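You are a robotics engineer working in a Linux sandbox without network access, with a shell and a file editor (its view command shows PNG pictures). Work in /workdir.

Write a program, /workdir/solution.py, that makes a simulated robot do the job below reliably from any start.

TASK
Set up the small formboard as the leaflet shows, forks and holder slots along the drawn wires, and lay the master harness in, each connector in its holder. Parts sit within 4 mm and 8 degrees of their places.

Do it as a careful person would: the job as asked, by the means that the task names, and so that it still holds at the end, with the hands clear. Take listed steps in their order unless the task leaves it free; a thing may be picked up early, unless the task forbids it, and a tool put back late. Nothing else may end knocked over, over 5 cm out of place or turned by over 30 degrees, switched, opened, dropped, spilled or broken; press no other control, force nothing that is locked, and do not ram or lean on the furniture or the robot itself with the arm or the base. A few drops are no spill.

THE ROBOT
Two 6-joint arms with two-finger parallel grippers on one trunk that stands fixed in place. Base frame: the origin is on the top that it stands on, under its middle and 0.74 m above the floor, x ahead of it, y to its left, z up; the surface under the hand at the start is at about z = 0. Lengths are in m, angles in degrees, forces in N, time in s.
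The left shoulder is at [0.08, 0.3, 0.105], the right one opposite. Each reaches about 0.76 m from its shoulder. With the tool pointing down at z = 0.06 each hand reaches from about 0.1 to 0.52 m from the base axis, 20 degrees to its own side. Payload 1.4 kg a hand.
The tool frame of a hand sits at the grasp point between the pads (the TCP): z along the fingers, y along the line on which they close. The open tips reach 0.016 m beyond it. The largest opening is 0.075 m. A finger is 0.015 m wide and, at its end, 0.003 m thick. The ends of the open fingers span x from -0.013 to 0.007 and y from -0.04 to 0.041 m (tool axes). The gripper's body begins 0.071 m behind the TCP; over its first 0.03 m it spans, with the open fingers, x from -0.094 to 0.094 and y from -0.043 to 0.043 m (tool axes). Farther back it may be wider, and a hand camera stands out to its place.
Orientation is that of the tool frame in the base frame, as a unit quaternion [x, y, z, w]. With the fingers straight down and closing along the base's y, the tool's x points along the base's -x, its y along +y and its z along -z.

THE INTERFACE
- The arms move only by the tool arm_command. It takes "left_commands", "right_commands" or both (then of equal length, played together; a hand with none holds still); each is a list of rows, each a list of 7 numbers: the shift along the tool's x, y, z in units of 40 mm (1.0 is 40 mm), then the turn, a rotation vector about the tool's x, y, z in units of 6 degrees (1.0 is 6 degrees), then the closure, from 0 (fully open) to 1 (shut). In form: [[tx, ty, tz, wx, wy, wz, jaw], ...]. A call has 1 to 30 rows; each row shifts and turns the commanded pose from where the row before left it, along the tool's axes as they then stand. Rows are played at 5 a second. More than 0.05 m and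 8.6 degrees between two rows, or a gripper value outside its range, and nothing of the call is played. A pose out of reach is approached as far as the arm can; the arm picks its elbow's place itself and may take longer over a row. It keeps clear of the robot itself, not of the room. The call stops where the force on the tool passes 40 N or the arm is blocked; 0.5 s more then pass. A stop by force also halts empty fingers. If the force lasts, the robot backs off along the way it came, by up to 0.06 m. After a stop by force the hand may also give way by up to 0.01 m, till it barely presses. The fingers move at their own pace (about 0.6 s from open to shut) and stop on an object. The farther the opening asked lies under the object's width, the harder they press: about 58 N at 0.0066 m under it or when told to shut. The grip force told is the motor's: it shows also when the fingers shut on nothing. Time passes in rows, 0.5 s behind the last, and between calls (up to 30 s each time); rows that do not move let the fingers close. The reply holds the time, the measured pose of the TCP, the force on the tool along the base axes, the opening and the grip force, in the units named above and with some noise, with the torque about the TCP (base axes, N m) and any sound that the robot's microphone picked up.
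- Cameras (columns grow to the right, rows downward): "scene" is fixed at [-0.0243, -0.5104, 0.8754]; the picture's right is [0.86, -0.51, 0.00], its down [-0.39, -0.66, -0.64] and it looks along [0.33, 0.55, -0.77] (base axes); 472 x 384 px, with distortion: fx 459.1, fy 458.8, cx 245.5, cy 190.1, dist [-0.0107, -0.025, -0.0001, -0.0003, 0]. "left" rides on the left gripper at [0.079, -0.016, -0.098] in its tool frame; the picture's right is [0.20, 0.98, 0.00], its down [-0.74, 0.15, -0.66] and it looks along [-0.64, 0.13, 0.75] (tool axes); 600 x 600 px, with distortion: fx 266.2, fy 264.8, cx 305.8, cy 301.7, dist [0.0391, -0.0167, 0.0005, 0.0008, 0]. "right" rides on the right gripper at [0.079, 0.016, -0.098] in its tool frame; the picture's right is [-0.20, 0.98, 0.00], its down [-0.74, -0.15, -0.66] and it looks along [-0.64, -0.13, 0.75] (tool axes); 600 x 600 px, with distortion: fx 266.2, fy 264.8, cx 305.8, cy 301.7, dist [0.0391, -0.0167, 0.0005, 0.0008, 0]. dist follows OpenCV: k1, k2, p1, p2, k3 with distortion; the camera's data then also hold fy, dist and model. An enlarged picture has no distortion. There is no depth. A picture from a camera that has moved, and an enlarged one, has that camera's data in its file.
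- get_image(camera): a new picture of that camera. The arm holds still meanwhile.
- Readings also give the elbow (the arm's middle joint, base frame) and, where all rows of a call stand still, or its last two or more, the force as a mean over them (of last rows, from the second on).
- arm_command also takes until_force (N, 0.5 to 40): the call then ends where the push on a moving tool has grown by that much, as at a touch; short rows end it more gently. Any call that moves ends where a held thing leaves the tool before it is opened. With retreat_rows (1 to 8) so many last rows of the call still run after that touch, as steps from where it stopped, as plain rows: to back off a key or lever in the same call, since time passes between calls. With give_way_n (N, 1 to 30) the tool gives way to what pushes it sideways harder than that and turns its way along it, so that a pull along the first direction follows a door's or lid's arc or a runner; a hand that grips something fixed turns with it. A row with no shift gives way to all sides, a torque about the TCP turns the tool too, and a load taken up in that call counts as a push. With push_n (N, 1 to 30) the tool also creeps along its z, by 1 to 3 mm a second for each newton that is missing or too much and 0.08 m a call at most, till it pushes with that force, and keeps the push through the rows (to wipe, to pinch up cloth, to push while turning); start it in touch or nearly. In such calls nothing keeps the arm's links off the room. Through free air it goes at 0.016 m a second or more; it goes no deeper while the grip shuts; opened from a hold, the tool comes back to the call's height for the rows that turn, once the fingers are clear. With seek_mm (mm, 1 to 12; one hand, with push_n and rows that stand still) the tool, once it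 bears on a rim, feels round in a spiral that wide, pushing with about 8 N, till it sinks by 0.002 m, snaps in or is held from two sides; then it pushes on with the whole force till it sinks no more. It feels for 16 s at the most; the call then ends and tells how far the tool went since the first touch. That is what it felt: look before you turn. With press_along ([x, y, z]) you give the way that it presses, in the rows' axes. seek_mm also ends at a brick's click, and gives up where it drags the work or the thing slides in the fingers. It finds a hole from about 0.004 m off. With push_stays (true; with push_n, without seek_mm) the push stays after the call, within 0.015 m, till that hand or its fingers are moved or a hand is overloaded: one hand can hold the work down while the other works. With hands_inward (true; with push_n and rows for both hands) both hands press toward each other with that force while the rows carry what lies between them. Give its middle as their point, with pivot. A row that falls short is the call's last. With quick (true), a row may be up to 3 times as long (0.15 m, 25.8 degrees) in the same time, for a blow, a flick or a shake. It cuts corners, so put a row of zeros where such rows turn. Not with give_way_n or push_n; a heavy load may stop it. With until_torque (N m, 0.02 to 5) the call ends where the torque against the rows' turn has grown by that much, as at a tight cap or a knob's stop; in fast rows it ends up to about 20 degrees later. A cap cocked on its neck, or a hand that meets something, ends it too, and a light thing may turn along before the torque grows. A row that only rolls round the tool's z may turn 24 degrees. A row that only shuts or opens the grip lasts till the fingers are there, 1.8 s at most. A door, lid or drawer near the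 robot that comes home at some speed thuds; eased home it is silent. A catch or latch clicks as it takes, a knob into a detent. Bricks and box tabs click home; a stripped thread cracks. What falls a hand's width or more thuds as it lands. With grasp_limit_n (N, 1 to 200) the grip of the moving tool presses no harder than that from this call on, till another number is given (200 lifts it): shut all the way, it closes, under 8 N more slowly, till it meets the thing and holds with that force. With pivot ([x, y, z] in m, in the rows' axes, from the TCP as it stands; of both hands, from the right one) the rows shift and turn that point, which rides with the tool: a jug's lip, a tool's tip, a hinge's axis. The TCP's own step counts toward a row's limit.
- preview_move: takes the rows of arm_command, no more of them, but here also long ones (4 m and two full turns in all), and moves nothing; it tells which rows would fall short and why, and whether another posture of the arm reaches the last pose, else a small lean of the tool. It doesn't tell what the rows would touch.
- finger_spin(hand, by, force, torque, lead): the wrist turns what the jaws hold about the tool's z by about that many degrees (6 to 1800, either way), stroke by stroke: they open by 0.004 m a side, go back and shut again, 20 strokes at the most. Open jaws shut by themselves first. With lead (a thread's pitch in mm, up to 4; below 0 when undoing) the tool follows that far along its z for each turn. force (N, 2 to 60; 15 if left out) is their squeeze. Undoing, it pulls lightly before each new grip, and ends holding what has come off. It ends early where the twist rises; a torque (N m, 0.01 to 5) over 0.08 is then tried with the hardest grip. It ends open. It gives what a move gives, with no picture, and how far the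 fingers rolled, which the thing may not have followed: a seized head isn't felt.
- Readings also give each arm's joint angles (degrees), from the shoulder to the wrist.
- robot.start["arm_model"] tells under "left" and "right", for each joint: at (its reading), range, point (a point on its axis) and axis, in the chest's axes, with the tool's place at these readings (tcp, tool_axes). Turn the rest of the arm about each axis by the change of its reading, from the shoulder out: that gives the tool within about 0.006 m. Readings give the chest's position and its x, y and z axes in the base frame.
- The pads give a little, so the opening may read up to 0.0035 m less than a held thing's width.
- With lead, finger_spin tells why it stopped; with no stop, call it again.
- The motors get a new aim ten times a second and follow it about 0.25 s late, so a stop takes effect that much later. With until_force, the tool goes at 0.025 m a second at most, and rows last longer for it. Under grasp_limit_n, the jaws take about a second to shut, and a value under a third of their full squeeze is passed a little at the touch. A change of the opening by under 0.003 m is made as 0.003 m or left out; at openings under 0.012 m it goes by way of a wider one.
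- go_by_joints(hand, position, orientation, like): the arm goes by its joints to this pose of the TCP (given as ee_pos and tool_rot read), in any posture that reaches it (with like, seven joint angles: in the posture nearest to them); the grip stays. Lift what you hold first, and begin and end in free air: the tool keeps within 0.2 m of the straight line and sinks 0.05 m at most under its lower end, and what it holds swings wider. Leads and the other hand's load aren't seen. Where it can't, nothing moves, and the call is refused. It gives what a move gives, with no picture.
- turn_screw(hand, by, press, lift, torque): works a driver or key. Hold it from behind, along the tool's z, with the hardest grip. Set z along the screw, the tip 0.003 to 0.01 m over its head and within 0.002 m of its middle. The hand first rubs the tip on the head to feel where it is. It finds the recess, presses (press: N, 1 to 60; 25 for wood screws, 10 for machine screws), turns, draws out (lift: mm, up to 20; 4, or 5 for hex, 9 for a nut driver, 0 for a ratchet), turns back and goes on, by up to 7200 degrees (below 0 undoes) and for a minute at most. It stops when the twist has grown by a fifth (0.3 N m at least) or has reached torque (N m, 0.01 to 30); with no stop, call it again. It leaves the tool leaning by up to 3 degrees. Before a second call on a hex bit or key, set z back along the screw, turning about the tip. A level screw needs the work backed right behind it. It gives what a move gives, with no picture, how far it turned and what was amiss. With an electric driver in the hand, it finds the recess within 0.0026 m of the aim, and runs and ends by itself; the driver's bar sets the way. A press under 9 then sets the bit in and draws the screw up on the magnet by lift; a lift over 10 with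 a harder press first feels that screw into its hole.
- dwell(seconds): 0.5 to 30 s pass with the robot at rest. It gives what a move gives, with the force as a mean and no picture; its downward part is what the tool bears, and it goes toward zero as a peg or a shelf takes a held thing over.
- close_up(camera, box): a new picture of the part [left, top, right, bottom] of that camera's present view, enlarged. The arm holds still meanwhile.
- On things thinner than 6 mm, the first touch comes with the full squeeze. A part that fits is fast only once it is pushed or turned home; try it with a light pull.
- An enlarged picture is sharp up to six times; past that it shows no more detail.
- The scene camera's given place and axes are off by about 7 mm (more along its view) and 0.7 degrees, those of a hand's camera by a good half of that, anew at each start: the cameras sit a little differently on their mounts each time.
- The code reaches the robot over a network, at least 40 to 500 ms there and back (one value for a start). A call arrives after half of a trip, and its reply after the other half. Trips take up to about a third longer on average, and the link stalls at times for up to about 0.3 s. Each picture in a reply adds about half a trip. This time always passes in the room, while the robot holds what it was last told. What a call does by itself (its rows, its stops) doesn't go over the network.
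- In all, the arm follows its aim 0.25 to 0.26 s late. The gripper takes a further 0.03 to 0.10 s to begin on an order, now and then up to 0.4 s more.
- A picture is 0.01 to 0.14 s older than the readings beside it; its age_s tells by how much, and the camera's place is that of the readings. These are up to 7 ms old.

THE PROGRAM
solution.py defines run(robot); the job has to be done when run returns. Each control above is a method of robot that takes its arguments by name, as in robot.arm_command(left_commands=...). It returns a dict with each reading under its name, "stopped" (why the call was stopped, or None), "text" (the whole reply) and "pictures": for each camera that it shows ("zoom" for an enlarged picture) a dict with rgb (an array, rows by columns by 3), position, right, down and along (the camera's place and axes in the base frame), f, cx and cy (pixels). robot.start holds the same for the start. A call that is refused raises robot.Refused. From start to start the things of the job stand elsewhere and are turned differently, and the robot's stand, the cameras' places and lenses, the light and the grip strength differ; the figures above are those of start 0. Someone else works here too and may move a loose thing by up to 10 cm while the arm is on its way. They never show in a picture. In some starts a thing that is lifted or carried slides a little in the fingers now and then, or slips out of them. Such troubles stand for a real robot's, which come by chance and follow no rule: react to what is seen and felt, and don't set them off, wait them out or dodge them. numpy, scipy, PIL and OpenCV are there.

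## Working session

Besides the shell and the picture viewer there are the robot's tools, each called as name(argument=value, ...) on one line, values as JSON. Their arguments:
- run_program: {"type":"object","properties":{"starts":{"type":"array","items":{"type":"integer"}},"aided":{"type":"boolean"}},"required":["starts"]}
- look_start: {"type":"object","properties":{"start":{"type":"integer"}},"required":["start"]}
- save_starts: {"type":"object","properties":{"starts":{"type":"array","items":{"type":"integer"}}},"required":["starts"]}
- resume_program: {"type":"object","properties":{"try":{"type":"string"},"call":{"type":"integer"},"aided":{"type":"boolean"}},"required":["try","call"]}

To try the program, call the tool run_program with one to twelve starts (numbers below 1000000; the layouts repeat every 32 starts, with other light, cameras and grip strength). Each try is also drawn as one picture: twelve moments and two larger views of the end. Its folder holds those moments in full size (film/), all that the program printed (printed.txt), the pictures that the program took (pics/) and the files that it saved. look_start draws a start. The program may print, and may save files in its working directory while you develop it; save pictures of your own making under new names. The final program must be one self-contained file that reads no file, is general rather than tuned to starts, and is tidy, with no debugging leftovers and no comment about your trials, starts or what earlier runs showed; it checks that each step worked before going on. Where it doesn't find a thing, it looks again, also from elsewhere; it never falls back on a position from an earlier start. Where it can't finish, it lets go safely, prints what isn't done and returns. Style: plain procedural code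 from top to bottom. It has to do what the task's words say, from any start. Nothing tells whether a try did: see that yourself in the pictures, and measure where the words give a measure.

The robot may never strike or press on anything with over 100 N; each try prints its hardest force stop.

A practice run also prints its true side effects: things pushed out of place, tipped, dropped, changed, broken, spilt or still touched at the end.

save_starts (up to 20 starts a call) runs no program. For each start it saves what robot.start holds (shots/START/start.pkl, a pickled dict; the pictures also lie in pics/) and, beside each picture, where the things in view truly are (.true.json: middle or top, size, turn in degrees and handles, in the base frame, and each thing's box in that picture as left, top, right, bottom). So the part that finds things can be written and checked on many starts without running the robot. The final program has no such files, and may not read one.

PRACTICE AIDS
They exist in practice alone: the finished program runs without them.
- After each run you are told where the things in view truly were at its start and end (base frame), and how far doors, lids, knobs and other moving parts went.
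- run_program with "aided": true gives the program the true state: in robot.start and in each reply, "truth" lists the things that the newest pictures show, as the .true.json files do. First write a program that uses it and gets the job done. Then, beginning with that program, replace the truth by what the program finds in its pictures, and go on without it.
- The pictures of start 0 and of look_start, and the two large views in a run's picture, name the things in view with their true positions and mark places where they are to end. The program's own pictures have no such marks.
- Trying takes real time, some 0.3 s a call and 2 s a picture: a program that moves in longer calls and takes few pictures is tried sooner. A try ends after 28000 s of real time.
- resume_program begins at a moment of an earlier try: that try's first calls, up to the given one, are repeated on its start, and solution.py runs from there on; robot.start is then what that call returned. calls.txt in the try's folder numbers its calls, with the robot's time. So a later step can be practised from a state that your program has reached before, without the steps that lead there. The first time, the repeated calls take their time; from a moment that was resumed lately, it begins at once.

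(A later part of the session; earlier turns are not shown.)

run_program(starts=[4,5,16,17,18,19,20,21], aided=true)

```text
start 4: the program ran to its end; ended at 1635 s after 818 calls; force stops 0; side effects: none; picture: runs/013_start4/film.png
truly, at the start (base frame, m): routing fork middle [0.118, -0.169, 0.027], turned -73.0 degrees; routing fork middle [0.318, -0.026, 0.007], turned 6.0 degrees; routing fork middle [0.339, -0.288, 0.027], turned -29.0 degrees; routing fork middle [0.337, -0.333, 0.027], turned -133.0 degrees; routing fork middle [0.134, -0.113, 0.027], turned -95.0 degrees; routing fork middle [0.144, -0.007, 0.027], turned 59.0 degrees; routing fork middle [0.433, -0.028, 0.007], turned -127.0 degrees; corner post middle [0.012, -0.086, 0.027], turned -171.0 degrees; corner post middle [0.536, -0.222, 0.027], turned -110.0 degrees; connector holder middle [0.494, -0.022, 0.02], turned -174.0 degrees; connector holder middle [0.406, -0.135, 0.027], turned -90.0 degrees; connector holder middle [0.227, -0.025, 0.02], turned -15.0 degrees; connector holder middle [0.483, 0.267, 0.02], turned -56.0 degrees; connector holder middle [0.224, -0.288, 0.02], turned 37.0 degrees; master harness middle [0.362, 0.624, 0.009], turned -31.0 degrees; fixture block middle [0.35, -0.135, 0.011], turned -90.0 degrees
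truly, at the end (base frame, m): routing fork middle [0.368, 0.27, 0.039], turned 0.0 degrees; routing fork middle [0.4, 0.092, 0.039], turned -90.0 degrees; routing fork middle [0.33, 0.088, 0.039], turned 90.0 degrees; routing fork middle [0.33, 0.17, 0.039], turned -90.0 degrees; routing fork middle [0.33, 0.315, 0.039], turned -90.0 degrees; routing fork middle [0.33, 0.235, 0.039], turned -90.0 degrees; routing fork middle [0.26, 0.255, 0.039], turned 90.0 degrees; corner post middle [0.274, 0.214, 0.039], turned 90.0 degrees; corner post middle [0.386, 0.126, 0.039], turned -90.0 degrees; connector holder middle [0.33, 0.36, 0.032], turned 90.0 degrees; connector holder middle [0.33, 0.04, 0.032], turned -90.0 degrees; connector holder middle [0.41, 0.27, 0.032], turned 0.0 degrees; connector holder middle [0.26, 0.305, 0.032], turned 90.0 degrees; connector holder middle [0.4, 0.045, 0.032], turned -90.0 degrees; master harness middle [0.337, 0.2, 0.045], turned -90.0 degrees; fixture block middle [0.35, -0.135, 0.011], turned -90.0 degrees
[148 399s] missing [] 100.696284337
The formboard is set up and the harness is laid in.
[818 1635s] end cpu 277 {'LOST': 5, 'SETBACK': 0, 'SEARCH': 2, 'STUCK': 0, 'UNSEEN': 1, 'slid': 0, 'seek_mm': 2}

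start 5: the program ran to its end; ended at 1336 s after 698 calls; force stops 0; side effects: none; picture: runs/013_start5/film.png
truly, at the start (base frame, m): routing fork middle [0.143, -0.014, 0.027], turned -3.0 degrees; routing fork middle [0.148, -0.122, 0.027], turned 139.0 degrees; routing fork middle [0.125, -0.179, 0.027], turned 173.0 degrees; routing fork middle [0.592, -0.124, 0.027], turned -21.0 degrees; routing fork middle [0.519, -0.037, 0.015], turned -28.0 degrees; routing fork middle [0.172, -0.217, 0.027], turned -62.0 degrees; routing fork middle [0.469, 0.204, 0.027], turned 89.0 degrees; corner post middle [0.54, -0.11, 0.027], turned 69.0 degrees; corner post middle [0.176, -0.262, 0.027], turned -180.0 degrees; connector holder middle [0.365, -0.031, 0.017], turned 93.0 degrees; connector holder middle [0.481, 0.075, 0.02], turned 8.0 degrees; connector holder middle [0.505, -0.271, 0.02], turned 145.0 degrees; connector holder middle [0.186, -0.05, 0.017], turned -8.0 degrees; connector holder middle [0.441, -0.268, 0.02], turned -129.0 degrees; master harness middle [0.262, 0.622, 0.009], turned -121.0 degrees; fixture block middle [0.35, -0.135, 0.011], turned -90.0 degrees
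truly, at the end (base frame, m): routing fork middle [0.33, 0.235, 0.039], turned 90.0 degrees; routing fork middle [0.33, 0.315, 0.039], turned -90.0 degrees; routing fork middle [0.33, 0.088, 0.039], turned -90.0 degrees; routing fork middle [0.26, 0.255, 0.039], turned 90.0 degrees; routing fork middle [0.368, 0.27, 0.039], turned -180.0 degrees; routing fork middle [0.33, 0.17, 0.039], turned -90.0 degrees; routing fork middle [0.4, 0.092, 0.039], turned 90.0 degrees; corner post middle [0.386, 0.126, 0.039], turned 90.0 degrees; corner post middle [0.274, 0.214, 0.039], turned -90.0 degrees; connector holder middle [0.33, 0.36, 0.032], turned 90.0 degrees; connector holder middle [0.33, 0.04, 0.032], turned -90.0 degrees; connector holder middle [0.41, 0.27, 0.032], turned 0.0 degrees; connector holder middle [0.26, 0.305, 0.032], turned 91.0 degrees; connector holder middle [0.4, 0.045, 0.032], turned -90.0 degrees; master harness middle [0.336, 0.201, 0.045], turned -90.0 degrees; fixture block middle [0.35, -0.135, 0.011], turned -90.0 degrees
[159 414s] missing [] 105.916433244
The formboard is set up and the harness is laid in.
[698 1336s] end cpu 221 {'LOST': 2, 'SETBACK': 0, 'SEARCH': 1, 'STUCK': 0, 'UNSEEN': 0, 'slid': 0, 'seek_mm': 0}

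start 16: the program ran to its end; ended at 2220 s after 975 calls; force stops 1, the hardest at 40 N; side effects: none; picture: runs/013_start16/film.png
truly, at the start (base frame, m): routing fork middle [0.576, -0.08, 0.027], turned 123.0 degrees; routing fork middle [0.169, -0.148, 0.027], turned 33.0 degrees; routing fork middle [0.088, -0.149, 0.007], turned 111.0 degrees; routing fork middle [0.497, 0.137, 0.027], turned -116.0 degrees; routing fork middle [0.121, -0.245, 0.027], turned -35.0 degrees; routing fork middle [0.37, -0.319, 0.027], turned -173.0 degrees; corner post middle [0.318, -0.308, 0.027], turned 24.0 degrees; corner post middle [0.164, -0.303, 0.027], turned -1.0 degrees; connector holder middle [0.532, -0.024, 0.02], turned 132.0 degrees; connector holder middle [0.286, -0.081, 0.017], turned -88.0 degrees; connector holder middle [0.651, -0.113, 0.02], turned -161.0 degrees; connector holder middle [0.166, 0.018, 0.02], turned 21.0 degrees; connector holder middle [0.095, -0.041, 0.02], turned 132.0 degrees; master harness middle [0.352, 0.548, 0.009], turned -66.0 degrees; fixture block middle [0.35, -0.185, 0.011], turned -90.0 degrees; leaflet middle [0.635, 0.238, 0.133], turned -90.0 degrees
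truly, at the end (base frame, m): routing fork middle [0.33, 0.265, 0.039], turned -90.0 degrees; routing fork middle [0.121, -0.245, 0.027], turned -35.0 degrees; corner post middle [0.318, -0.308, 0.027], turned 24.0 degrees; corner post middle [0.47, -0.19, 0.048], turned -173.0 degrees; connector holder middle [0.532, -0.024, 0.02], turned 132.0 degrees; connector holder middle [0.651, -0.113, 0.02], turned -161.0 degrees; master harness middle [0.352, 0.548, 0.009], turned -66.0 degrees; fixture block middle [0.342, -0.186, 0.011], turned -89.0 degrees
[165 431s] missing [] 105.571405807
Not in place: fork, post, post, green, red, white, orange, yellow, harness
[975 2220s] end cpu 478 {'LOST': 11, 'SETBACK': 9, 'SEARCH': 4, 'STUCK': 4, 'UNSEEN': 0, 'slid': 3, 'seek_mm': 3}

start 17: the program ran to its end; ended at 2797 s after 1131 calls; force stops 0; side effects: none; picture: runs/013_start17/film.png
truly, at the start (base frame, m): routing fork middle [0.114, -0.097, 0.027], turned 44.0 degrees; routing fork middle [0.384, -0.245, 0.027], turned 75.0 degrees; routing fork middle [0.468, 0.058, 0.027], turned -78.0 degrees; routing fork middle [0.188, 0.165, 0.027], turned 143.0 degrees; routing fork middle [0.653, -0.073, 0.027], turned 154.0 degrees; routing fork middle [0.234, -0.254, 0.027], turned 79.0 degrees; corner post middle [0.319, -0.281, 0.027], turned -113.0 degrees; corner post middle [0.25, -0.326, 0.027], turned -160.0 degrees; connector holder middle [0.13, -0.245, 0.02], turned -79.0 degrees; connector holder middle [0.117, 0.029, 0.02], turned -39.0 degrees; connector holder middle [0.271, -0.03, 0.017], turned -90.0 degrees; connector holder middle [0.448, -0.03, 0.017], turned 91.0 degrees; connector holder middle [0.578, -0.137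, 0.02], turned -62.0 degrees; master harness middle [0.278, 0.576, 0.009], turned -13.0 degrees; fixture block middle [0.35, -0.135, 0.011], turned -90.0 degrees; leaflet middle [0.623, 0.178, 0.133], turned -84.0 degrees
truly, at the end (base frame, m): routing fork middle [0.26, 0.255, 0.039], turned -90.0 degrees; routing fork middle [0.368, 0.27, 0.039], turned 0.0 degrees; routing fork middle [0.653, -0.073, 0.027], turned 154.0 degrees; corner post middle [0.319, -0.281, 0.027], turned -113.0 degrees; corner post middle [0.25, -0.326, 0.027], turned -160.0 degrees; connector holder middle [0.13, -0.245, 0.02], turned -79.0 degrees; connector holder middle [0.271, -0.03, 0.017], turned -90.0 degrees; connector holder middle [0.448, -0.03, 0.017], turned 91.0 degrees; connector holder middle [0.461, -0.076, 0.027], turned 0.0 degrees; master harness middle [0.278, 0.576, 0.009], turned -13.0 degrees; fixture block middle [0.35, -0.135, 0.011], turned -90.0 degrees
[155 434s] missing [] 101.557287098
Not in place: fork, post, post, green, red, white, orange, yellow, harness
[1131 2797s] end cpu 560 {'LOST': 22, 'SETBACK': 22, 'SEARCH': 4, 'STUCK': 4, 'UNSEEN': 0, 'slid': 0, 'seek_mm': 0}

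start 18: the program ran to its end; ended at 1587 s after 741 calls; force stops 0; side effects: none; picture: runs/013_start18/film.png
truly, at the start (base frame, m): routing fork middle [0.132, -0.087, 0.027], turned 102.0 degrees; routing fork middle [0.374, -0.423, 0.027], turned 45.0 degrees; routing fork middle [0.167, -0.269, 0.027], turned 32.0 degrees; routing fork middle [0.5, -0.102, 0.027], turned 109.0 degrees; routing fork middle [0.425, -0.412, 0.007], turned 138.0 degrees; routing fork middle [0.625, -0.199, 0.027], turned -26.0 degrees; routing fork middle [0.328, -0.433, 0.027], turned -159.0 degrees; corner post middle [0.162, -0.212, 0.027], turned 124.0 degrees; connector holder middle [0.481, -0.424, 0.02], turned 43.0 degrees; connector holder middle [0.374, -0.181, 0.017], turned -92.0 degrees; connector holder middle [0.225, -0.431, 0.02], turned 52.0 degrees; connector holder middle [0.61, -0.315, 0.02], turned -71.0 degrees; connector holder middle [0.559, -0.23, 0.02], turned -102.0 degrees; master harness middle [0.355, 0.455, 0.009], turned -164.0 degrees; leaflet middle [0.629, 0.05, 0.133], turned -90.0 degrees; fixture block middle [0.35, -0.285, 0.011], turned -90.0 degrees
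truly, at the end (base frame, m): routing fork middle [0.33, 0.165, 0.039], turned 90.0 degrees; routing fork middle [0.33, -0.062, 0.039], turned 90.0 degrees; routing fork middle [0.4, -0.058, 0.039], turned 90.0 degrees; routing fork middle [0.33, 0.085, 0.039], turned 90.0 degrees; routing fork middle [0.368, 0.12, 0.039], turned -180.0 degrees; routing fork middle [0.26, 0.105, 0.039], turned -90.0 degrees; routing fork middle [0.33, 0.02, 0.039], turned -90.0 degrees; corner post middle [0.274, 0.064, 0.039], turned 90.0 degrees; corner post middle [0.386, -0.024, 0.039], turned 179.0 degrees; connector holder middle [0.33, 0.21, 0.032], turned 90.0 degrees; connector holder middle [0.33, -0.11, 0.032], turned -90.0 degrees; connector holder middle [0.41, 0.12, 0.032], turned 0.0 degrees; connector holder middle [0.26, 0.155, 0.032], turned 90.0 degrees; connector holder middle [0.4, -0.105, 0.032], turned -90.0 degrees; master harness middle [0.337, 0.051, 0.045], turned -90.0 degrees; fixture block middle [0.35, -0.285, 0.011], turned -90.0 degrees
[168 486s] missing [] 105.059522681
The formboard is set up and the harness is laid in.
[741 1586s] end cpu 227 {'LOST': 2, 'SETBACK': 0, 'SEARCH': 1, 'STUCK': 0, 'UNSEEN': 0, 'slid': 1, 'seek_mm': 0}

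start 19: the program ran to its end; ended at 1605 s after 839 calls; force stops 0; side effects: none; picture: runs/013_start19/film.png
truly, at the start (base frame, m): routing fork middle [0.174, 0.128, 0.027], turned -9.0 degrees; routing fork middle [0.393, -0.271, 0.007], turned 48.0 degrees; routing fork middle [0.535, -0.078, 0.027], turned -1.0 degrees; routing fork middle [0.344, -0.259, 0.007], turned 89.0 degrees; routing fork middle [0.167, -0.147, 0.012], turned 83.0 degrees; routing fork middle [0.038, -0.15, 0.027], turned -90.0 degrees; corner post middle [0.49, -0.282, 0.027], turned 24.0 degrees; connector holder middle [0.126, -0.107, 0.02], turned -90.0 degrees; connector holder middle [0.288, -0.329, 0.02], turned 173.0 degrees; connector holder middle [0.12, 0.013, 0.02], turned 165.0 degrees; connector holder middle [0.488, 0.118, 0.02], turned -11.0 degrees; connector holder middle [0.577, -0.193, 0.02], turned -140.0 degrees; master harness middle [0.376, 0.632, 0.009], turned 142.0 degrees; fixture block middle [0.35, -0.135, 0.011], turned -90.0 degrees; leaflet middle [0.629, 0.2, 0.133], turned -90.0 degrees
truly, at the end (base frame, m): routing fork middle [0.33, 0.315, 0.039], turned -90.0 degrees; routing fork middle [0.33, 0.235, 0.039], turned 90.0 degrees; routing fork middle [0.26, 0.255, 0.039], turned -90.0 degrees; routing fork middle [0.33, 0.17, 0.039], turned 91.0 degrees; routing fork middle [0.368, 0.27, 0.039], turned 0.0 degrees; routing fork middle [0.4, 0.092, 0.039], turned -90.0 degrees; routing fork middle [0.33, 0.088, 0.039], turned 90.0 degrees; corner post middle [0.274, 0.214, 0.039], turned 90.0 degrees; corner post middle [0.386, 0.126, 0.039], turned 0.0 degrees; connector holder middle [0.33, 0.36,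 0.032], turned 90.0 degrees; connector holder middle [0.33, 0.04, 0.032], turned -90.0 degrees; connector holder middle [0.41, 0.27, 0.032], turned 1.0 degrees; connector holder middle [0.26, 0.305, 0.032], turned 90.0 degrees; connector holder middle [0.4, 0.045, 0.032], turned -90.0 degrees; master harness middle [0.337, 0.2, 0.045], turned -90.0 degrees; fixture block middle [0.35, -0.135, 0.011], turned -90.0 degrees
[154 397s] missing [] 104.301211523
The formboard is set up and the harness is laid in.
[839 1605s] end cpu 282 {'LOST': 8, 'SETBACK': 2, 'SEARCH': 4, 'STUCK': 0, 'UNSEEN': 0, 'slid': 0, 'seek_mm': 0}

start 20: the program ran to its end; ended at 1830 s after 785 calls; force stops 0; side effects: none; picture: runs/013_start20/film.png
truly, at the start (base frame, m): routing fork middle [0.093, 0.117, 0.027], turned 57.0 degrees; routing fork middle [0.286, -0.019, 0.024], turned 0.0 degrees; routing fork middle [0.311, -0.333, 0.027], turned -57.0 degrees; routing fork middle [0.126, 0.0, 0.027], turned 81.0 degrees; routing fork middle [0.166, 0.018, 0.027], turned 21.0 degrees; routing fork middle [0.371, -0.023, 0.027], turned 59.0 degrees; routing fork middle [0.146, 0.122, 0.027], turned -90.0 degrees; corner post middle [0.075, -0.065, 0.027], turned -72.0 degrees; corner post middle [0.08, -0.03, 0.027], turned 90.0 degrees; connector holder middle [0.123, -0.186, 0.02], turned 85.0 degrees; connector holder middle [0.334, -0.264, 0.02], turned -141.0 degrees; connector holder middle [0.48, 0.054, 0.02], turned -74.0 degrees; connector holder middle [0.404, -0.289, 0.02], turned -141.0 degrees; connector holder middle [0.542, -0.199, 0.02], turned -161.0 degrees; master harness middle [0.383, 0.62, 0.009], turned 136.0 degrees; fixture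 block middle [0.35, -0.135, 0.011], turned -90.0 degrees
truly, at the end (base frame, m): routing fork middle [0.368, 0.27, 0.039], turned 180.0 degrees; routing fork middle [0.26, 0.255, 0.039], turned 90.0 degrees; routing fork middle [0.33, 0.088, 0.039], turned 90.0 degrees; routing fork middle [0.33, 0.315, 0.039], turned -91.0 degrees; routing fork middle [0.33, 0.235, 0.039], turned -90.0 degrees; routing fork middle [0.4, 0.092, 0.039], turned 90.0 degrees; routing fork middle [0.33, 0.17, 0.039], turned -90.0 degrees; corner post middle [0.274, 0.214, 0.039], turned 1.0 degrees; corner post middle [0.386, 0.126, 0.039], turned 91.0 degrees; connector holder middle [0.33, 0.36, 0.032], turned 90.0 degrees; connector holder middle [0.33, 0.04, 0.032], turned -90.0 degrees; connector holder middle [0.41, 0.27, 0.032], turned 0.0 degrees; connector holder middle [0.26, 0.305, 0.032], turned 90.0 degrees; connector holder middle [0.4, 0.045, 0.032], turned -90.0 degrees; master harness middle [0.336, 0.199, 0.045], turned -90.0 degrees; fixture block middle [0.35, -0.135, 0.011], turned -90.0 degrees
[150 434s] missing [] 97.823063396
The formboard is set up and the harness is laid in.
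[785 1830s] end cpu 278 {'LOST': 5, 'SETBACK': 2, 'SEARCH': 2, 'STUCK': 0, 'UNSEEN': 0, 'slid': 1, 'seek_mm': 0}

start 21: the program ran to its end; ended at 1589 s after 830 calls; force stops 0; side effects: none; picture: runs/013_start21/film.png
truly, at the start (base frame, m): routing fork middle [0.301, -0.031, 0.027], turned 169.0 degrees; routing fork middle [0.342, -0.012, 0.027], turned -100.0 degrees; routing fork middle [0.158, -0.17, 0.027], turned 11.0 degrees; routing fork middle [0.286, -0.284, 0.027], turned 8.0 degrees; routing fork middle [0.102, 0.013, 0.027], turned 86.0 degrees; routing fork middle [0.175, 0.017, 0.027], turned -41.0 degrees; routing fork middle [0.089, -0.079, 0.027], turned 78.0 degrees; corner post middle [0.495, 0.026, 0.027], turned 145.0 degrees; corner post middle [0.536, -0.158, 0.027], turned 19.0 degrees; connector holder middle [0.133, 0.131, 0.02], turned 141.0 degrees; connector holder middle [0.464, -0.256, 0.017], turned -160.0 degrees; connector holder middle [0.492, 0.093, 0.02], turned -154.0 degrees; connector holder middle [0.365, -0.253, 0.017], turned -84.0 degrees; master harness middle [0.42, 0.536, 0.009], turned 4.0 degrees; fixture block middle [0.35, -0.135, 0.011], turned -90.0 degrees; leaflet middle [0.629, 0.126, 0.133], turned -90.0 degrees
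truly, at the end (base frame, m): routing fork middle [0.26, 0.255, 0.039], turned -90.0 degrees; routing fork middle [0.4, 0.092, 0.039], turned -90.0 degrees; routing fork middle [0.33, 0.17, 0.039], turned 90.0 degrees; routing fork middle [0.33, 0.088, 0.039], turned 90.0 degrees; routing fork middle [0.33, 0.315, 0.039], turned 90.0 degrees; routing fork middle [0.368, 0.27, 0.039], turned 0.0 degrees; routing fork middle [0.33, 0.235, 0.039], turned 90.0 degrees; corner post middle [0.274, 0.214, 0.039], turned 179.0 degrees; corner post middle [0.386, 0.126, 0.039], turned 0.0 degrees; connector holder middle [0.33, 0.36, 0.032], turned 90.0 degrees; connector holder middle [0.33, 0.04, 0.032], turned -90.0 degrees; connector holder middle [0.41, 0.27, 0.032], turned 0.0 degrees; connector holder middle [0.26, 0.305, 0.032], turned 89.0 degrees; connector holder middle [0.4, 0.045, 0.032], turned -90.0 degrees; master harness middle [0.336, 0.2, 0.045], turned -90.0 degrees; fixture block middle [0.35, -0.135, 0.011], turned -90.0 degrees
[154 406s] missing [] 105.537863545
The formboard is set up and the harness is laid in.
[830 1589s] end cpu 291 {'LOST': 4, 'SETBACK': 2, 'SEARCH': 3, 'STUCK': 0, 'UNSEEN': 0, 'slid': 1, 'seek_mm': 0}
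```

```bash
cd /workdir/runs && grep -v "^\[[0-9]* [0-9]*s\]   " 013_start16/log.txt | cut -c1-160; echo; grep -h "SETBACK\|LOST\|blocked\|stopped in row [0-9]* ([a-z]* hand): the force on the tool [^c]" 013_start16/log.txt | cut -c1-230
```

```text
[106 244s] harness [0.77] [344.4, 546.2, 9.1, -0.0, -0.1, -66.2] 448.7
[165 431s] fork [ 0.358 -0.321  0.014] t0 r w23 tool 10>10 -> board [112   0] 0 c0.4
[194 480s] fork [ 0.16  -0.145  0.014] t0 r w23 tool 30>30 -> board [30  0] 180 c0.6
[224 528s] fork [0.491 0.137 0.014] t0 l w14 tool 40>40 -> board [-115    0] 0 c1.2
[257 579s] fork [ 0.569 -0.081  0.014] t0 l w23 tool 50>50 -> board [-35   0] 180 c1.0
[287 625s] fork [ 0.076 -0.158  0.007] t90 l w23 tool 50>-40 -> board [-55 -70] 180 c3.4
[301 651s] fork [ 0.076 -0.159  0.007] t90 l w23 tool 50>-40 -> board [-55 -70] 180 c7.9
[314 685s] fork [ 0.075 -0.158  0.007] t90 l w23 tool 50>-40 -> board [-55 -70] 0 c10.5
[329 721s] fork [ 0.076 -0.158  0.007] t90 l w23 tool 50>-40 -> board [-55 -70] 0 c15.2
[342 753s] fork [ 0.076 -0.158  0.007] t90 l w23 tool 50>-40 -> board [-55 -70] 180 c17.0
[356 790s] fork [ 0.076 -0.158  0.007] t90 l w5 tool 30>-60 -> board [ 70 -60] 90 c19.9
[387 851s] fork [0.263 0.082 0.026] t0 l w23 tool 0>0 -> board [-55 -70] 0 c0.3
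[416 903s] fork [ 0.358 -0.086  0.013] t90 l w14 tool 37>30 -> None [142 630] -14 c33.1
[435 943s] fork [ 0.353 -0.086  0.007] t90 r w5 tool 40>-50 -> block [-112    0] 90 c12.3
[446 966s] fork [ 0.352 -0.085  0.007] t90 r w5 tool 0>0 -> None [ 342 -403] -20 c34.6
[475 1029s] fork [ 0.343 -0.403  0.007] t90 r w23 tool 50>-40 -> block [-112   58] 0 c9.1
[506 1094s] fork [ 0.228 -0.125  0.021] t0 r w23 tool 20>20 -> board [108  70] 180 c0.5
[513 1112s] fork [ 0.22  -0.13   0.014] t0 l w23 tool 40>40 -> board [108  70] 0 c0.7
[543 1165s] post [ 0.153 -0.3    0.014] t0 r w15 tool -20>-20 -> block [-112  -58] 180 c20.2
[557 1190s] post [ 0.153 -0.302  0.014] t0 r w15 tool -30>-30 -> block [112   0] 180 c23.0
[598 1288s] STUCK
[598 1288s] SEARCH ['fork', 'post', 'post', 'green', 'red', 'white', 'orange', 'yellow', 'harness'] None
[657 1400s] harness [0.79] [344.6, 545.7, 9.8, 0.1, -0.1, -66.1] 448.5
[695 1530s] STUCK
[695 1530s] SEARCH ['fork', 'post', 'post', 'green', 'red', 'white', 'orange', 'yellow', 'harness'] None
[753 1646s] harness [0.78] [344.9, 546.7, 9.5, 0.0, -0.2, -66.1] 449.5
[787 1754s] STUCK
[787 1754s] SEARCH ['fork', 'post', 'post', 'green', 'red', 'white', 'orange', 'yellow', 'harness'] None
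[845 1862s] harness [0.78] [344.8, 545.6, 9.8, 0.1, 0.0, -66.2] 448.2
[879 1977s] STUCK
[879 1977s] SEARCH ['fork', 'post', 'post', 'green', 'red', 'white', 'orange', 'yellow', 'harness'] None
[938 2092s] harness [0.77] [345.0, 545.5, 9.4, 0.0, -0.3, -66.1] 448.2

[295 638s]   LOST fork [ 0.077 -0.157  0.006]
[296 640s]   SETBACK not taken
[308 671s]   LOST fork [ 0.075 -0.157  0.006]
[309 673s]   SETBACK not taken
[323 707s]   LOST fork [ 0.076 -0.157  0.006]
[324 709s]   SETBACK not taken
[336 740s]   LOST fork [ 0.077 -0.157  0.006]
[337 742s]   SETBACK not taken
[350 774s]   LOST fork [ 0.076 -0.157  0.006]
[351 776s]   SETBACK not taken
[428 928s]   LOST fork [ 0.356 -0.085  0.012]
[430 931s]   SETBACK not taken
[441 957s]   LOST fork [ 0.352 -0.085  0.007]
[442 959s]   SETBACK not taken
[471 1021s]   LOST fork [ 0.342 -0.403  0.007]
[500 1087s]   pressed {'seek_mm': 5.0} off [-13.2   0.1  -3.2] ang 14.7 F [-1.1, 0.9, -0.2] w 0.022 ['the right tool went since the first touch: [-0.0133, -0.0018, -0.0129]', 'stopped in row 6 (right hand): the force on the tool p
[509 1106s]   LOST fork [ 0.228 -0.125  0.021]
[509 1106s]   SETBACK not taken
[552 1181s]   LOST post [ 0.152 -0.301  0.014]
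[553 1183s]   SETBACK not taken
[594 1278s]   LOST post [ 0.451 -0.185  0.021]
```

```bash
cd /workdir/runs && grep -v "^\[[0-9]* [0-9]*s\]   " 013_start17/log.txt | cut -c1-130 | head -24; grep -m3 -B7 "SETBACK" 013_start17/log.txt | cut -c1-250
```

```text
[95 228s] harness [0.76] [279.4, 573.7, 9.3, -0.0, -0.0, -12.1] 569.3
[155 434s] fork [ 0.128 -0.095  0.014] t0 l w23 tool 10>10 -> board [-115    0] 0 c0.4
[186 503s] fork [ 0.249 -0.25   0.014] t0 r w23 tool 30>30 -> board [112   0] 0 c0.6
[215 558s] fork [0.197 0.168 0.014] t0 l w23 tool 0>0 -> board [-35   0] 0 c0.3
[244 614s] fork [ 0.4   -0.239  0.014] t0 r w23 tool 40>40 -> board [30  0] 0 c0.7
[275 670s] fork [0.478 0.066 0.014] t0 l w23 tool 20>20 -> board [-70  38] -90 c0.6
[305 725s] fork [ 0.051 -0.166  0.014] t0 l w23 tool 40>40 -> board [108  70] 180 c0.7
[324 768s] fork [ 0.051 -0.167  0.014] t0 l w23 tool -20>-20 -> board [-55 -70] 180 c1.2
[344 812s] fork [ 0.051 -0.167  0.014] t0 l w23 tool 60>60 -> board [108  70] 180 c3.0
[363 860s] fork [ 0.051 -0.167  0.014] t0 l w23 tool -40>-40 -> board [108  70] 180 c3.0
[383 905s] fork [ 0.05  -0.166  0.014] t0 l w23 tool 30>30 -> board [108  70] 0 c4.5
[402 954s] fork [ 0.05  -0.166  0.014] t0 r w23 tool 10>10 -> block [-112   58] -90 c5.4
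[414 981s] fork [ 0.052 -0.166  0.014] t0 l w23 tool 50>50 -> board [108  70] 180 c5.9
[428 1022s] fork [ 0.051 -0.166  0.014] t0 l w23 tool -20>-20 -> board [108  70] 0 c6.5
[450 1074s] fork [ 0.049 -0.168  0.014] t0 l w23 tool -30>-30 -> board [-55 -70] 180 c7.5
[466 1116s] fork [ 0.051 -0.167  0.014] t0 l w23 tool -50>-50 -> board [108  70] 180 c8.7
[486 1162s] fork [ 0.05  -0.167  0.014] t0 l w23 tool 30>30 -> board [108  70] 180 c9.6
[500 1211s] fork [ 0.052 -0.166  0.014] t0 l w23 tool 60>60 -> board [108  70] 180 c9.9
[520 1262s] fork [ 0.05  -0.166  0.014] t0 r w23 tool 10>10 -> block [-112   58] -90 c10.5
[536 1293s] fork [ 0.052 -0.165  0.014] t0 l w23 tool -20>-20 -> board [-55 -70] 180 c10.4
[550 1331s] fork [ 0.049 -0.168  0.014] t0 l w23 tool 50>50 -> board [108  70] 0 c10.9
[564 1376s] fork [ 0.051 -0.167  0.014] t0 r w23 tool -10>-10 -> block [-112  -58] -90 c11.7
[576 1404s] fork [ 0.051 -0.167  0.014] t0 l w23 tool 30>30 -> board [108  70] 180 c12.2
[594 1456s] fork [ 0.05  -0.167  0.014] t0 r w23 tool 20>20 -> block [-112   58] -90 c13.0
[307 734s]     fit 0.77 | 0.77 247 450 [-2.7, 1.2, -0.8, 0.2, 0.0, 0.2]
[307 734s]   gap 0.008 12.5
[313 743s]     fit 0.73 | 0.73 264 398 [-2.2, 1.1, -0.1, -0.0, -0.0, -0.4]
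[313 743s]   above off [ 0.3 -0.6  0.6] ang 0.2 F [-0.6, 0.7, 0.1] w 0.0391  2.5
[317 748s]   blocked off [-0.6  0.8 19.1] ang 0.2 F [0.0, -1.0, -0.4] w 0.0391 ["left hand out of reach, approached as far as the arm can: row 1 (row 1: the arm would meet the robot's body; short by 0.005 m and 0.0 degrees)"]
[317 748s]   LOST fork [ 0.048 -0.166  0.014]
[319 751s]   lifted off [ 0.4 -0.1 -0.9] ang 0.3 F [-1.1, 0.2, -1.4] w 0.0391 
[319 751s]   SETBACK not taken
--
[328 785s]     fit 0.86 | 0.86 217 273 [-2.2, 1.2, -0.3, 0.1, 0.1, 0.1]
[328 785s]   gap 0.008 12.3
[334 793s]     fit 0.75 | 0.75 240 312 [-1.2, 1.0, -0.3, -0.0, -0.0, -0.2]
[334 793s]   above off [0.3 0.3 2.3] ang 0.3 F [0.6, -0.3, 0.7] w 0.0391  1.6
[338 798s]   blocked off [ 0.1  0.3 23.5] ang 0.3 F [-0.4, -0.4, -0.1] w 0.0391 ["left hand out of reach, approached as far as the arm can: row 1 (row 1: the arm would meet the robot's body; short by 0.006 m and 0.0 degrees)"]
[338 798s]   LOST fork [ 0.048 -0.167  0.014]
[339 800s]   lifted off [-0.8 -0.9 -1.7] ang 0.4 F [0.2, 0.4, -1.3] w 0.0391 
[339 800s]   SETBACK not taken
--
[347 827s]     fit 0.76 | 0.76 287 523 [-2.4, 2.5, -0.6, 0.2, -0.0, 0.1]
[347 827s]   gap 0.008 20.5
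[352 834s]     fit 0.74 | 0.74 264 351 [-2.0, 0.8, -0.2, 0.1, 0.2, 0.0]
[352 834s]   above off [ 0.9 -0.3 -0.7] ang 0.3 F [-0.1, 0.5, -0.2] w 0.0391  2.2
[356 840s]   blocked off [-2.1  1.3  5.8] ang 0.3 F [0.0, 1.4, -0.5] w 0.0391 ["left hand out of reach, approached as far as the arm can: row 2 (row 2: the arm would meet the robot's body; short by 0.004 m and 0.0 degrees)"]
[356 840s]   LOST fork [ 0.048 -0.166  0.014]
[358 844s]   lifted off [ 0.  -1.1  1.4] ang 0.4 F [-0.3, -0.3, 0.0] w 0.0391 
[358 844s]   SETBACK not taken
```

```bash
cd /workdir/runs && awk -F'[][ ]' '($2>=287 && $2<=310) || ($2>=416 && $2<=446) || ($2>=475 && $2<=598)' 013_start16/log.txt | cut -c1-330
```

```text
[287 625s]     fit 0.77 0.77 0.40 0.36 0.34 0.31 | 0.77 245 265 [-0.1, 0.0, -0.2, -0.3, -0.1, 0.6]
[287 625s]     seated within 0.4
[287 625s] fork [ 0.076 -0.158  0.007] t90 l w23 tool 50>-40 -> board [-55 -70] 180 c3.4
[289 630s]     fit 0.84 | 0.84 288 463 [-1.3, 0.4, 1.5, 0.0, 0.2, 0.2]
[289 630s]   gap 0.008 4.4
[295 638s]     fit 0.00 | 0.0 0 0 [0.0, 0.0, 0.0, 0.0, 0.0, 0.0]
[295 638s]   above off [ 0.2  0.1 -0. ] ang 0.5 F [0.6, 0.0, -1.1] w 0.039  False
[295 638s]   LOST fork [ 0.077 -0.157  0.006]
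[296 640s]   lifted off [-0.9 -0.3 -0.7] ang 0.4 F [-0.1, -0.7, 0.1] w 0.039 
[296 640s]   SETBACK not taken
[301 651s] fork [ 0.076 -0.159  0.007] t90 l w23 tool 50>-40 -> board [-55 -70] 180 c7.9
[304 666s]     fit 0.85 | 0.85 273 412 [-1.3, -0.9, 1.5, -0.2, 0.3, 0.3]
[304 666s]   gap 0.0035 1.6
[308 671s]     fit 0.00 | 0.0 0 0 [0.0, 0.0, 0.0, 0.0, 0.0, 0.0]
[308 671s]   above off [-0.4  0.5 -0.2] ang 0.2 F [0.5, 1.5, 0.2] w 0.0295  False
[308 671s]   LOST fork [ 0.075 -0.157  0.006]
[309 673s]   lifted off [ 0.6 -0.  -0.9] ang 0.2 F [-0.5, -1.0, -1.5] w 0.0295 
[309 673s]   SETBACK not taken
[416 903s]     fit 0.77 0.77 0.76 0.29 0.35 0.36 | 0.77 247 94 [-0.1, -0.1, -0.3, 0.1, 0.0, -0.4]
[416 903s]     seated within 0.3
[416 903s] fork [ 0.358 -0.086  0.013] t90 l w14 tool 37>30 -> None [142 630] -14 c33.1
[418 914s]     fit 0.79 | 0.79 287 636 [-0.8, -0.8, 1.8, -0.5, 0.1, -0.1]
[418 914s]   gap 0.0035 2.7
[424 921s]     fit 0.85 | 0.85 293 533 [0.0, -0.2, -0.1, 0.0, -0.1, -0.0]
[424 921s]   above off [-0.5  0.1 -0.6] ang 0.4 F [1.2, -0.8, 0.2] w 0.0213  0.2
[426 925s]   down off [0.1 0.6 0.3] ang 0.3 F [0.0, -0.1, 1.7] w 0.0213 
[427 926s]   shut off [-0.3  1.4  0.1] ang 0.2 F [0.2, 0.7, 0.8] w 0.0 
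[428 928s]   LOST fork [ 0.356 -0.085  0.012]
[430 931s]   lifted off [ 0.4  1.3 -0.3] ang 0.3 F [0.2, -1.1, -0.4] w 0.021 
[430 931s]   SETBACK not taken
[435 943s] fork [ 0.353 -0.086  0.007] t90 r w5 tool 40>-50 -> block [-112    0] 90 c12.3
[437 952s]     fit 0.90 | 0.9 145 245 [0.2, -1.0, 0.4, -0.2, -0.1, -0.2]
[437 952s]   gap 0.0035 1.2
[441 957s]     fit 0.00 | 0.0 0 0 [0.1, 1.7, 0.4, 1.5, -0.0, 0.3]
[441 957s]   above off [ 0.3 -0.8 -0.7] ang 0.3 F [-0.8, 0.6, -0.3] w 0.0118  False
[441 957s]   LOST fork [ 0.352 -0.085  0.007]
[442 959s]   lifted off [ 0.3  1.7 -0.4] ang 0.6 F [-0.6, -0.7, -1.8] w 0.0118 
[442 959s]   SETBACK not taken
[446 966s] fork [ 0.352 -0.085  0.007] t90 r w5 tool 0>0 -> None [ 342 -403] -20 c34.6
[475 1029s] fork [ 0.343 -0.403  0.007] t90 r w23 tool 50>-40 -> block [-112   58] 0 c9.1
[477 1038s]     fit 0.86 | 0.86 283 456 [-0.9, -0.6, -0.2, -0.2, -0.1, -0.2]
[477 1038s]   gap 0.008 3.9
[483 1046s]     fit 0.85 | 0.85 276 347 [-0.4, 1.4, -0.1, 0.2, 0.1, -0.0]
[483 1046s]   above off [ 0.5 -0.2 -0.8] ang 0.2 F [0.7, -0.7, 0.2] w 0.039  1.4
[485 1050s]   down off [-0.4 -0.1  0.3] ang 0.2 F [-0.7, 0.5, 0.7] w 0.039 
[486 1051s]   shut off [ 0.4 -0.6  0.5] ang 0.1 F [-1.1, -0.5, 0.5] w 0.022 
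[488 1055s]   lifted off [-1.5 -0.  -0.7] ang 0.3 F [0.2, 0.4, -0.9] w 0.022 
[489 1055s]     fit 0.64 0.64 0.39 0.64 0.48 0.64 | 0.64 162 164 [0.7, 0.6, -0.1, 0.0, -1.5, 0.0]
[489 1055s]     in hand: across 1.0 along -0.0 
[489 1055s]   fork [ 0.343 -0.403  0.008] t90 r w23 tool 52>-38 -> block [-112   58] 0 c5.6
[493 1071s]     plate 0.93 347 [1.9, -2.0, -0.8, 0.1, -0.1, -0.1]
[494 1071s]     fit 0.78 0.78 0.30 0.78 0.46 0.78 | 0.78 197 182 [-0.8, 0.0, -0.0, -0.1, 1.7, 0.0]
[494 1071s]     in hand: across 0.3 along 0.0 
[497 1076s]   entry off [0.2 0.  0.3] ang 0.3 F [-1.2, -1.4, 0.1] w 0.022 
[498 1078s]   lowered off [ 0.2  0.7 10.2] ang 0.8 F [-0.1, -0.5, 0.0] w 0.022 ["stopped in row 9 (right hand): the force on the tool changed by as much as was asked; the commanded pose now lies on the row's line, as far along as the tool got"]
[499 1080s]   pressed {} off [0.1 0.6 9.7] ang 1.2 F [-11.3, -0.5, 12.0] w 0.022 
[500 1087s]   pressed {'seek_mm': 5.0} off [-13.2   0.1  -3.2] ang 14.7 F [-1.1, 0.9, -0.2] w 0.022 ['the right tool went since the first touch: [-0.0133, -0.0018, -0.0129]', 'stopped in row 6 (right hand): the force on the tool passed its limit at 40 N (the readings are from after the stop); the commanded pose is now the measur
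[501 1088s]   eased off [ 0.   0.1 -0. ] ang 0.2 F [-3.1, 0.8, 2.1] w 0.022 
[502 1089s]   opened 0.008 off [-1.2  5.7  0.6] ang 2.0 F [-4.2, 4.0, 8.4] w 0.0387 
[505 1094s]     plate 0.97 642 [-9.4, -3.6, -1.9, -0.1, 0.2, 1.9]
[506 1094s]     fit 0.78 0.78 0.76 0.74 0.34 0.31 | 0.78 210 319 [-0.1, 0.1, 0.0, -0.0, -0.0, 0.2]
[506 1094s]     seated within 0.2
[506 1094s] fork [ 0.228 -0.125  0.021] t0 r w23 tool 20>20 -> board [108  70] 180 c0.5
[509 1106s]     fit 0.10 | 0.1 31 75 [2.5, -3.7, -0.0, -0.5, 0.3, 3.1]
[509 1106s]   LOST fork [ 0.228 -0.125  0.021]
[509 1106s]   SETBACK not taken
[513 1112s] fork [ 0.22  -0.13   0.014] t0 l w23 tool 40>40 -> board [108  70] 0 c0.7
[516 1124s]     fit 0.75 | 0.75 209 451 [1.7, 1.7, 2.0, 0.2, -0.2, 0.0]
[516 1124s]   gap 0.008 13.3
[522 1132s]     fit 0.73 | 0.73 202 433 [0.3, 0.8, 1.0, 0.2, -0.1, 0.5]
[522 1132s]   above off [-0.2  1.  -1.6] ang 0.1 F [-0.3, -3.0, 0.9] w 0.0387  1.4
[524 1135s]   down off [ 0.4 -0.6 -0.3] ang 0.3 F [-1.4, 1.7, 0.1] w 0.0387 
[525 1136s]   shut off [-0.2  0.1 -1.9] ang 0.4 F [0.0, -2.3, 0.6] w 0.022 
[527 1140s]   lifted off [ 0.6 -0.1  0.8] ang 0.4 F [0.5, 1.3, -1.0] w 0.022 
[528 1140s]     fit 0.70 0.25 0.22 0.70 0.23 0.70 | 0.7 250 310 [0.4, 0.2, 3.5, 0.0, -0.2, -0.1]
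[528 1140s]     in hand: across 3.4 along -1.2 slid
[528 1140s]   fork [ 0.221 -0.128  0.016] t0 l w23 tool 40>40 -> board [108  70] 0 c0.0
[531 1149s]     plate 0.96 324 [0.6, -1.0, -0.4, -0.1, -0.0, -0.1]
[532 1149s]     fit 0.70 0.69 0.28 0.69 0.38 0.69 | 0.7 249 283 [0.1, 0.1, 0.2, 0.0, 0.1, -0.0]
[532 1149s]     in hand: across 0.2 along 0.0 
[535 1154s]   entry off [0.6 0.2 0.2] ang 0.1 F [-0.5, -0.4, -2.0] w 0.022 
[536 1157s]   lowered off [ 0.6 -0.1  1.1] ang 0.5 F [1.3, -1.0, -0.1] w 0.022 
[537 1159s]   pressed {} off [-0.1 -0.9 -1.6] ang 0.5 F [-1.6, 3.5, 6.2] w 0.022 
[538 1160s]   eased off [0.3 0.3 0.3] ang 0.2 F [-1.7, 1.7, 3.5] w 0.022 
[539 1161s]   opened 0.008 off [-0.2 -0.6 -1. ] ang 0.2 F [-1.8, 0.5, -0.3] w 0.039 
[542 1165s]     plate 0.9 373 [-1.2, 0.4, -0.3, -0.1, -0.1, 0.2]
[543 1165s]     fit 0.63 0.63 0.36 0.32 0.30 0.30 | 0.63 182 208 [0.2, 0.0, -0.3, 0.4, 0.1, 0.7]
[543 1165s]     seated within 0.5
[543 1165s] post [ 0.153 -0.3    0.014] t0 r w15 tool -20>-20 -> block [-112  -58] 180 c20.2
[546 1174s]     fit 0.70 | 0.7 55 75 [-0.4, -0.7, 0.1, -0.5, 0.3, -0.0]
[546 1174s]   gap 0.008 4.5
[552 1181s]     fit 0.23 | 0.23 2 4 [-0.2, 1.6, -0.0, -0.2, -0.0, -0.1]
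[552 1181s]   above off [ 0.7 -0.3  0.5] ang 0.4 F [0.6, 0.2, -0.6] w 0.0312  False
[552 1181s]   LOST post [ 0.152 -0.301  0.014]
[553 1183s]   lifted off [-0.7  0.3 -0. ] ang 0.4 F [-0.8, 0.5, -1.2] w 0.0312 
[553 1183s]   SETBACK not taken
[557 1190s] post [ 0.153 -0.302  0.014] t0 r w15 tool -30>-30 -> block [112   0] 180 c23.0
[559 1195s]     fit 0.81 | 0.81 90 88 [-0.4, 1.1, 0.3, -0.2, 0.6, 0.1]
[559 1195s]   gap 0.008 4.3
[563 1200s]     fit 0.75 | 0.75 82 85 [0.3, -0.2, 0.2, -0.5, -0.4, 0.6]
[563 1200s]   above off [0.5 0.3 0.1] ang 0.3 F [-0.8, -0.2, 0.7] w 0.0312  0.4
[564 1202s]   down off [-0.3 -0.  -0.2] ang 0.2 F [-0.1, -0.3, 0.9] w 0.0312 
[565 1204s]   shut off [-0.2  0.4 -0. ] ang 0.4 F [1.5, -0.8, 0.4] w 0.0135 
[567 1207s]   lifted off [-0.   0.1 -0.4] ang 0.2 F [0.1, 1.1, -1.2] w 0.0135 
[568 1207s]     fit 0.54 0.14 0.07 0.53 0.13 0.18 | 0.54 68 65 [0.9, -1.0, 0.1, -0.5, -0.2, 0.0]
[568 1207s]     in hand: across 1.1 along 0.4 
[568 1207s]   post [ 0.153 -0.301  0.015] t1 r w15 tool -31>-30 -> block [112   0] 180 c14.7
[572 1220s]     plate 0.68 189 [3.5, 2.3, -1.5, 0.3, -0.3, 1.0]
[573 1220s]     fit 0.72 0.40 0.21 0.71 0.71 0.13 | 0.72 90 71 [0.1, -0.0, 0.4, -0.0, 0.0, -0.0]
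[573 1220s]     in hand: across 0.1 along -0.4 
[576 1224s]   entry off [-0.3 -0.2 -0.1] ang 0.3 F [-0.5, 0.1, -0.6] w 0.0135 
[577 1227s]   lowered off [ 2.5 -4.3 15.1] ang 2.6 F [-1.2, -0.3, 1.0] w 0.0135 ["stopped in row 10 (right hand): the force on the tool changed by as much as was asked; the commanded pose now lies on the row's line, as far along as the tool got"]
[578 1229s]   pressed {} off [ 4.  -5.7 13.1] ang 4.5 F [-1.8, 1.9, 8.2] w 0.0135 
[579 1246s]   pressed {'seek_mm': 5.0} off [-0.4  1.7 10.4] ang 8.1 F [-2.0, -1.9, 7.4] w 0.0138 ['the right tool went since the first touch: [-0.004, 0.0039, -0.002]']
[581 1247s]     plate 0.66 181 [3.8, 0.6, -1.8, 0.3, -0.3, 1.1]
[582 1247s]     fit 0.21 0.28 0.33 0.23 0.16 0.40 | 0.4 50 84 [1.5, -2.5, -4.1, -6.8, -3.9, -0.0]
[582 1247s]     in hand: across 0.5 along 4.3 slid
[585 1253s]   entry off [-0.2 -0.1 -0.1] ang 0.2 F [0.6, 1.5, -0.1] w 0.0138 
[586 1256s]   lowered off [ 2.6 -2.5  8.7] ang 2.0 F [-1.1, 1.6, 5.4] w 0.0138 
[587 1258s]   pressed {} off [ 3.9 -3.4  7.6] ang 3.4 F [-2.6, 0.1, 7.5] w 0.0138 
[588 1272s]   pressed {'seek_mm': 5.0} off [13.5 -4.3  6.7] ang 5.3 F [-0.2, 2.2, 9.1] w 0.0138 ['the right tool went since the first touch: [0.0096, -0.0011, -0.0006]']
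[589 1272s]   eased off [0.4 0.1 0.4] ang 0.1 F [0.4, 0.7, 5.8] w 0.0138 
[590 1274s]   opened 0.008 off [ -3.8   5.8 -12.6] ang 4.6 F [-0.4, 1.5, 1.2] w 0.0307 
[593 1278s]     plate 0.7 236 [4.5, 0.5, -0.0, 0.1, -0.2, 1.4]
[594 1278s]     fit 0.03 0.03 0.02 0.02 0.02 0.02 | 0.03 3 -56 [0.1, 0.1, 14.0, -0.2, 0.1, 0.0]
[594 1278s]     seated within None
[594 1278s]   LOST post [ 0.451 -0.185  0.021]
[598 1288s] STUCK
[598 1288s] SEARCH ['fork', 'post', 'post', 'green', 'red', 'white', 'orange', 'yellow', 'harness'] None
```

```bash
cd /workdir/runs && grep "blocked" 013_start17/log.txt | cut -c1-170; for s in 19 20 21; do echo "== $s"; grep -h -B3 "SETBACK" 013_start$s/log.txt | cut -c1-200; done
```

```text
[317 748s]   blocked off [-0.6  0.8 19.1] ang 0.2 F [0.0, -1.0, -0.4] w 0.0391 ["left hand out of reach, approached as far as the arm can: row 1 (row 1: the arm would mee
[338 798s]   blocked off [ 0.1  0.3 23.5] ang 0.3 F [-0.4, -0.4, -0.1] w 0.0391 ["left hand out of reach, approached as far as the arm can: row 1 (row 1: the arm would me
[356 840s]   blocked off [-2.1  1.3  5.8] ang 0.3 F [0.0, 1.4, -0.5] w 0.0391 ["left hand out of reach, approached as far as the arm can: row 2 (row 2: the arm would meet
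[376 889s]   blocked off [-0.5  0.2  6.5] ang 0.4 F [0.0, 0.2, 0.5] w 0.0391 ["left hand out of reach, approached as far as the arm can: row 1 (row 1: the arm would meet 
[395 934s]   blocked off [0.4 1.  3.9] ang 0.2 F [0.3, 0.0, -0.2] w 0.0391 
[409 971s]   blocked above off [-0.5  0.1 12.2] ang 0.5 F [-0.4, 0.4, 0.9] w 0.0391 ["right hand out of reach, approached as far as the arm can: row 1 (row 1: the arm wou
[422 1005s]   blocked above off [-0.1  1.8  8.7] ang 0.2 F [0.4, -0.4, 1.1] w 0.0391 ["left hand out of reach, approached as far as the arm can: row 1 (row 1: the arm wou
[441 1049s]   blocked off [0.4 0.1 5.9] ang 0.3 F [0.1, 1.2, 0.5] w 0.0391 ["left hand out of reach, approached as far as the arm can: row 1 (row 1: the arm would meet th
[458 1095s]   blocked above off [ 0.1 -1.7  9.3] ang 0.4 F [0.0, 1.0, 0.7] w 0.0391 ["left hand out of reach, approached as far as the arm can: row 1 (row 1: the arm woul
[479 1144s]   blocked off [-0.3  0.6  7. ] ang 0.1 F [0.0, 0.2, 1.0] w 0.0391 ["left hand out of reach, approached as far as the arm can: row 1 (row 1: the arm would meet
[494 1191s]   blocked above off [-0.2  0.4  7.2] ang 0.3 F [0.7, -0.9, 0.6] w 0.0391 ["left hand out of reach, approached as far as the arm can: row 1 (row 1: the arm wou
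[513 1245s]   blocked off [-0.5  0.6  5.1] ang 0.4 F [0.2, 0.6, 0.7] w 0.0391 
[530 1283s]   blocked off [-0.  -0.1 18.6] ang 0.3 F [0.4, 0.1, 0.5] w 0.0391 ["right hand out of reach, approached as far as the arm can: row 1 (row 1: the arm would mee
[544 1318s]   blocked above off [-0.1  1.4 10.3] ang 0.3 F [-0.2, -0.1, 0.2] w 0.0391 ["left hand out of reach, approached as far as the arm can: row 1 (row 1: the arm wo
[558 1358s]   blocked above off [-2.3 -0.3  5.2] ang 0.4 F [0.4, 0.3, 1.0] w 0.0391 ["left hand out of reach, approached as far as the arm can: row 1 (row 1: the arm woul
[571 1394s]   blocked above off [-0.4 -1.1 12.2] ang 0.5 F [0.6, 0.2, -0.2] w 0.0391 ["right hand out of reach, approached as far as the arm can: row 1 (row 1: the arm wo
[587 1438s]   blocked off [-1.2  0.6  3.8] ang 0.2 F [1.2, -4.5, 0.6] w 0.0391 
[601 1474s]   blocked above off [-2.2 -0.3 18.7] ang 0.4 F [-0.6, 0.0, 0.6] w 0.0391 ["right hand out of reach, approached as far as the arm can: row 1 (row 1: the arm wo
[619 1513s]   blocked off [ 0.6  0.2 24.4] ang 0.5 F [0.0, 0.5, 0.5] w 0.0391 ["left hand out of reach, approached as far as the arm can: row 1 (row 1: the arm would meet
[637 1553s]   blocked off [-0.3 -0.   5.7] ang 0.2 F [-0.1, 0.0, -0.4] w 0.0391 ["left hand out of reach, approached as far as the arm can: row 1 (row 1: the arm would me
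[657 1599s]   blocked off [ 0.7  0.4 17.5] ang 0.2 F [1.8, -0.4, -0.5] w 0.0391 ["left hand out of reach, approached as far as the arm can: row 1 (row 1: the arm would me
== 19
[457 956s]   above off [0.5 1.2 0.5] ang 0.1 F [-0.5, 0.7, -1.0] w 0.034  False
[457 956s]   LOST fork [ 0.325 -0.263  0.007]
[458 958s]   lifted off [ 0.1 -1.6 -1.2] ang 0.4 F [-0.8, 1.0, -1.6] w 0.034 
[458 958s]   SETBACK not taken
--
[469 979s]   above off [-0.2  1.1  0. ] ang 0.3 F [0.6, -0.6, 0.4] w 0.0343  False
[469 979s]   LOST fork [ 0.325 -0.263  0.007]
[470 982s]   lifted off [ 0.5 -1.8 -1. ] ang 0.7 F [-1.3, 0.5, -0.6] w 0.0343 
[470 982s]   SETBACK not taken
== 20
[572 1338s]   blocked off [ 0.2  0.3 17.4] ang 0.3 F [0.6, 1.1, -0.2] w 0.0489 ["left hand out of reach, approached as far as the arm can: row 1 (row 1: the arm would meet the robot's body; short by 0
[572 1338s]   LOST white [ 0.115 -0.187  0.013]
[574 1342s]   lifted off [-2.   0.   0.5] ang 0.2 F [-0.5, -1.1, -1.8] w 0.0489 
[574 1342s]   SETBACK not taken
--
[592 1386s]   blocked off [-0.9  1.7 10.8] ang 0.3 F [0.3, -0.5, 1.1] w 0.0489 ["left hand out of reach, approached as far as the arm can: row 1 (row 1: the arm would meet the robot's body; short by 0
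[592 1386s]   LOST white [ 0.115 -0.188  0.014]
[594 1390s]   lifted off [ 0.5  0.1 -0.8] ang 0.5 F [0.5, 0.1, -0.7] w 0.0489 
[594 1390s]   SETBACK not taken
== 21
[435 884s]   shut off [ 0.1  0.4 -0.1] ang 0.3 F [2.3, -1.0, -0.7] w 0.0365 
[437 887s]   lifted off [-1.4 -0.1 -0.5] ang 0.1 F [-0.8, 0.7, -0.1] w 0.0 
[437 887s]   LOST orange [0.138 0.131 0.086]
[437 887s]   SETBACK not taken
--
[470 960s]   blocked above off [-6.2  5.4 48.8] ang 0.6 F [-0.1, -0.4, 0.4] w 0.049 ["left hand out of reach, approached as far as the arm can: row 1 (row 1: the arm would meet the robot's body; short
[470 960s]   LOST orange [0.124 0.127 0.013]
[470 960s]   lifted off [ 2.   1.6 -1.2] ang 0.6 F [-0.1, -0.4, 0.4] w 0.049 ["left hand out of reach, approached as far as the arm can: row 1 (row 1: the arm would meet the robot's body; short by 0.0
[470 960s]   SETBACK not taken
```

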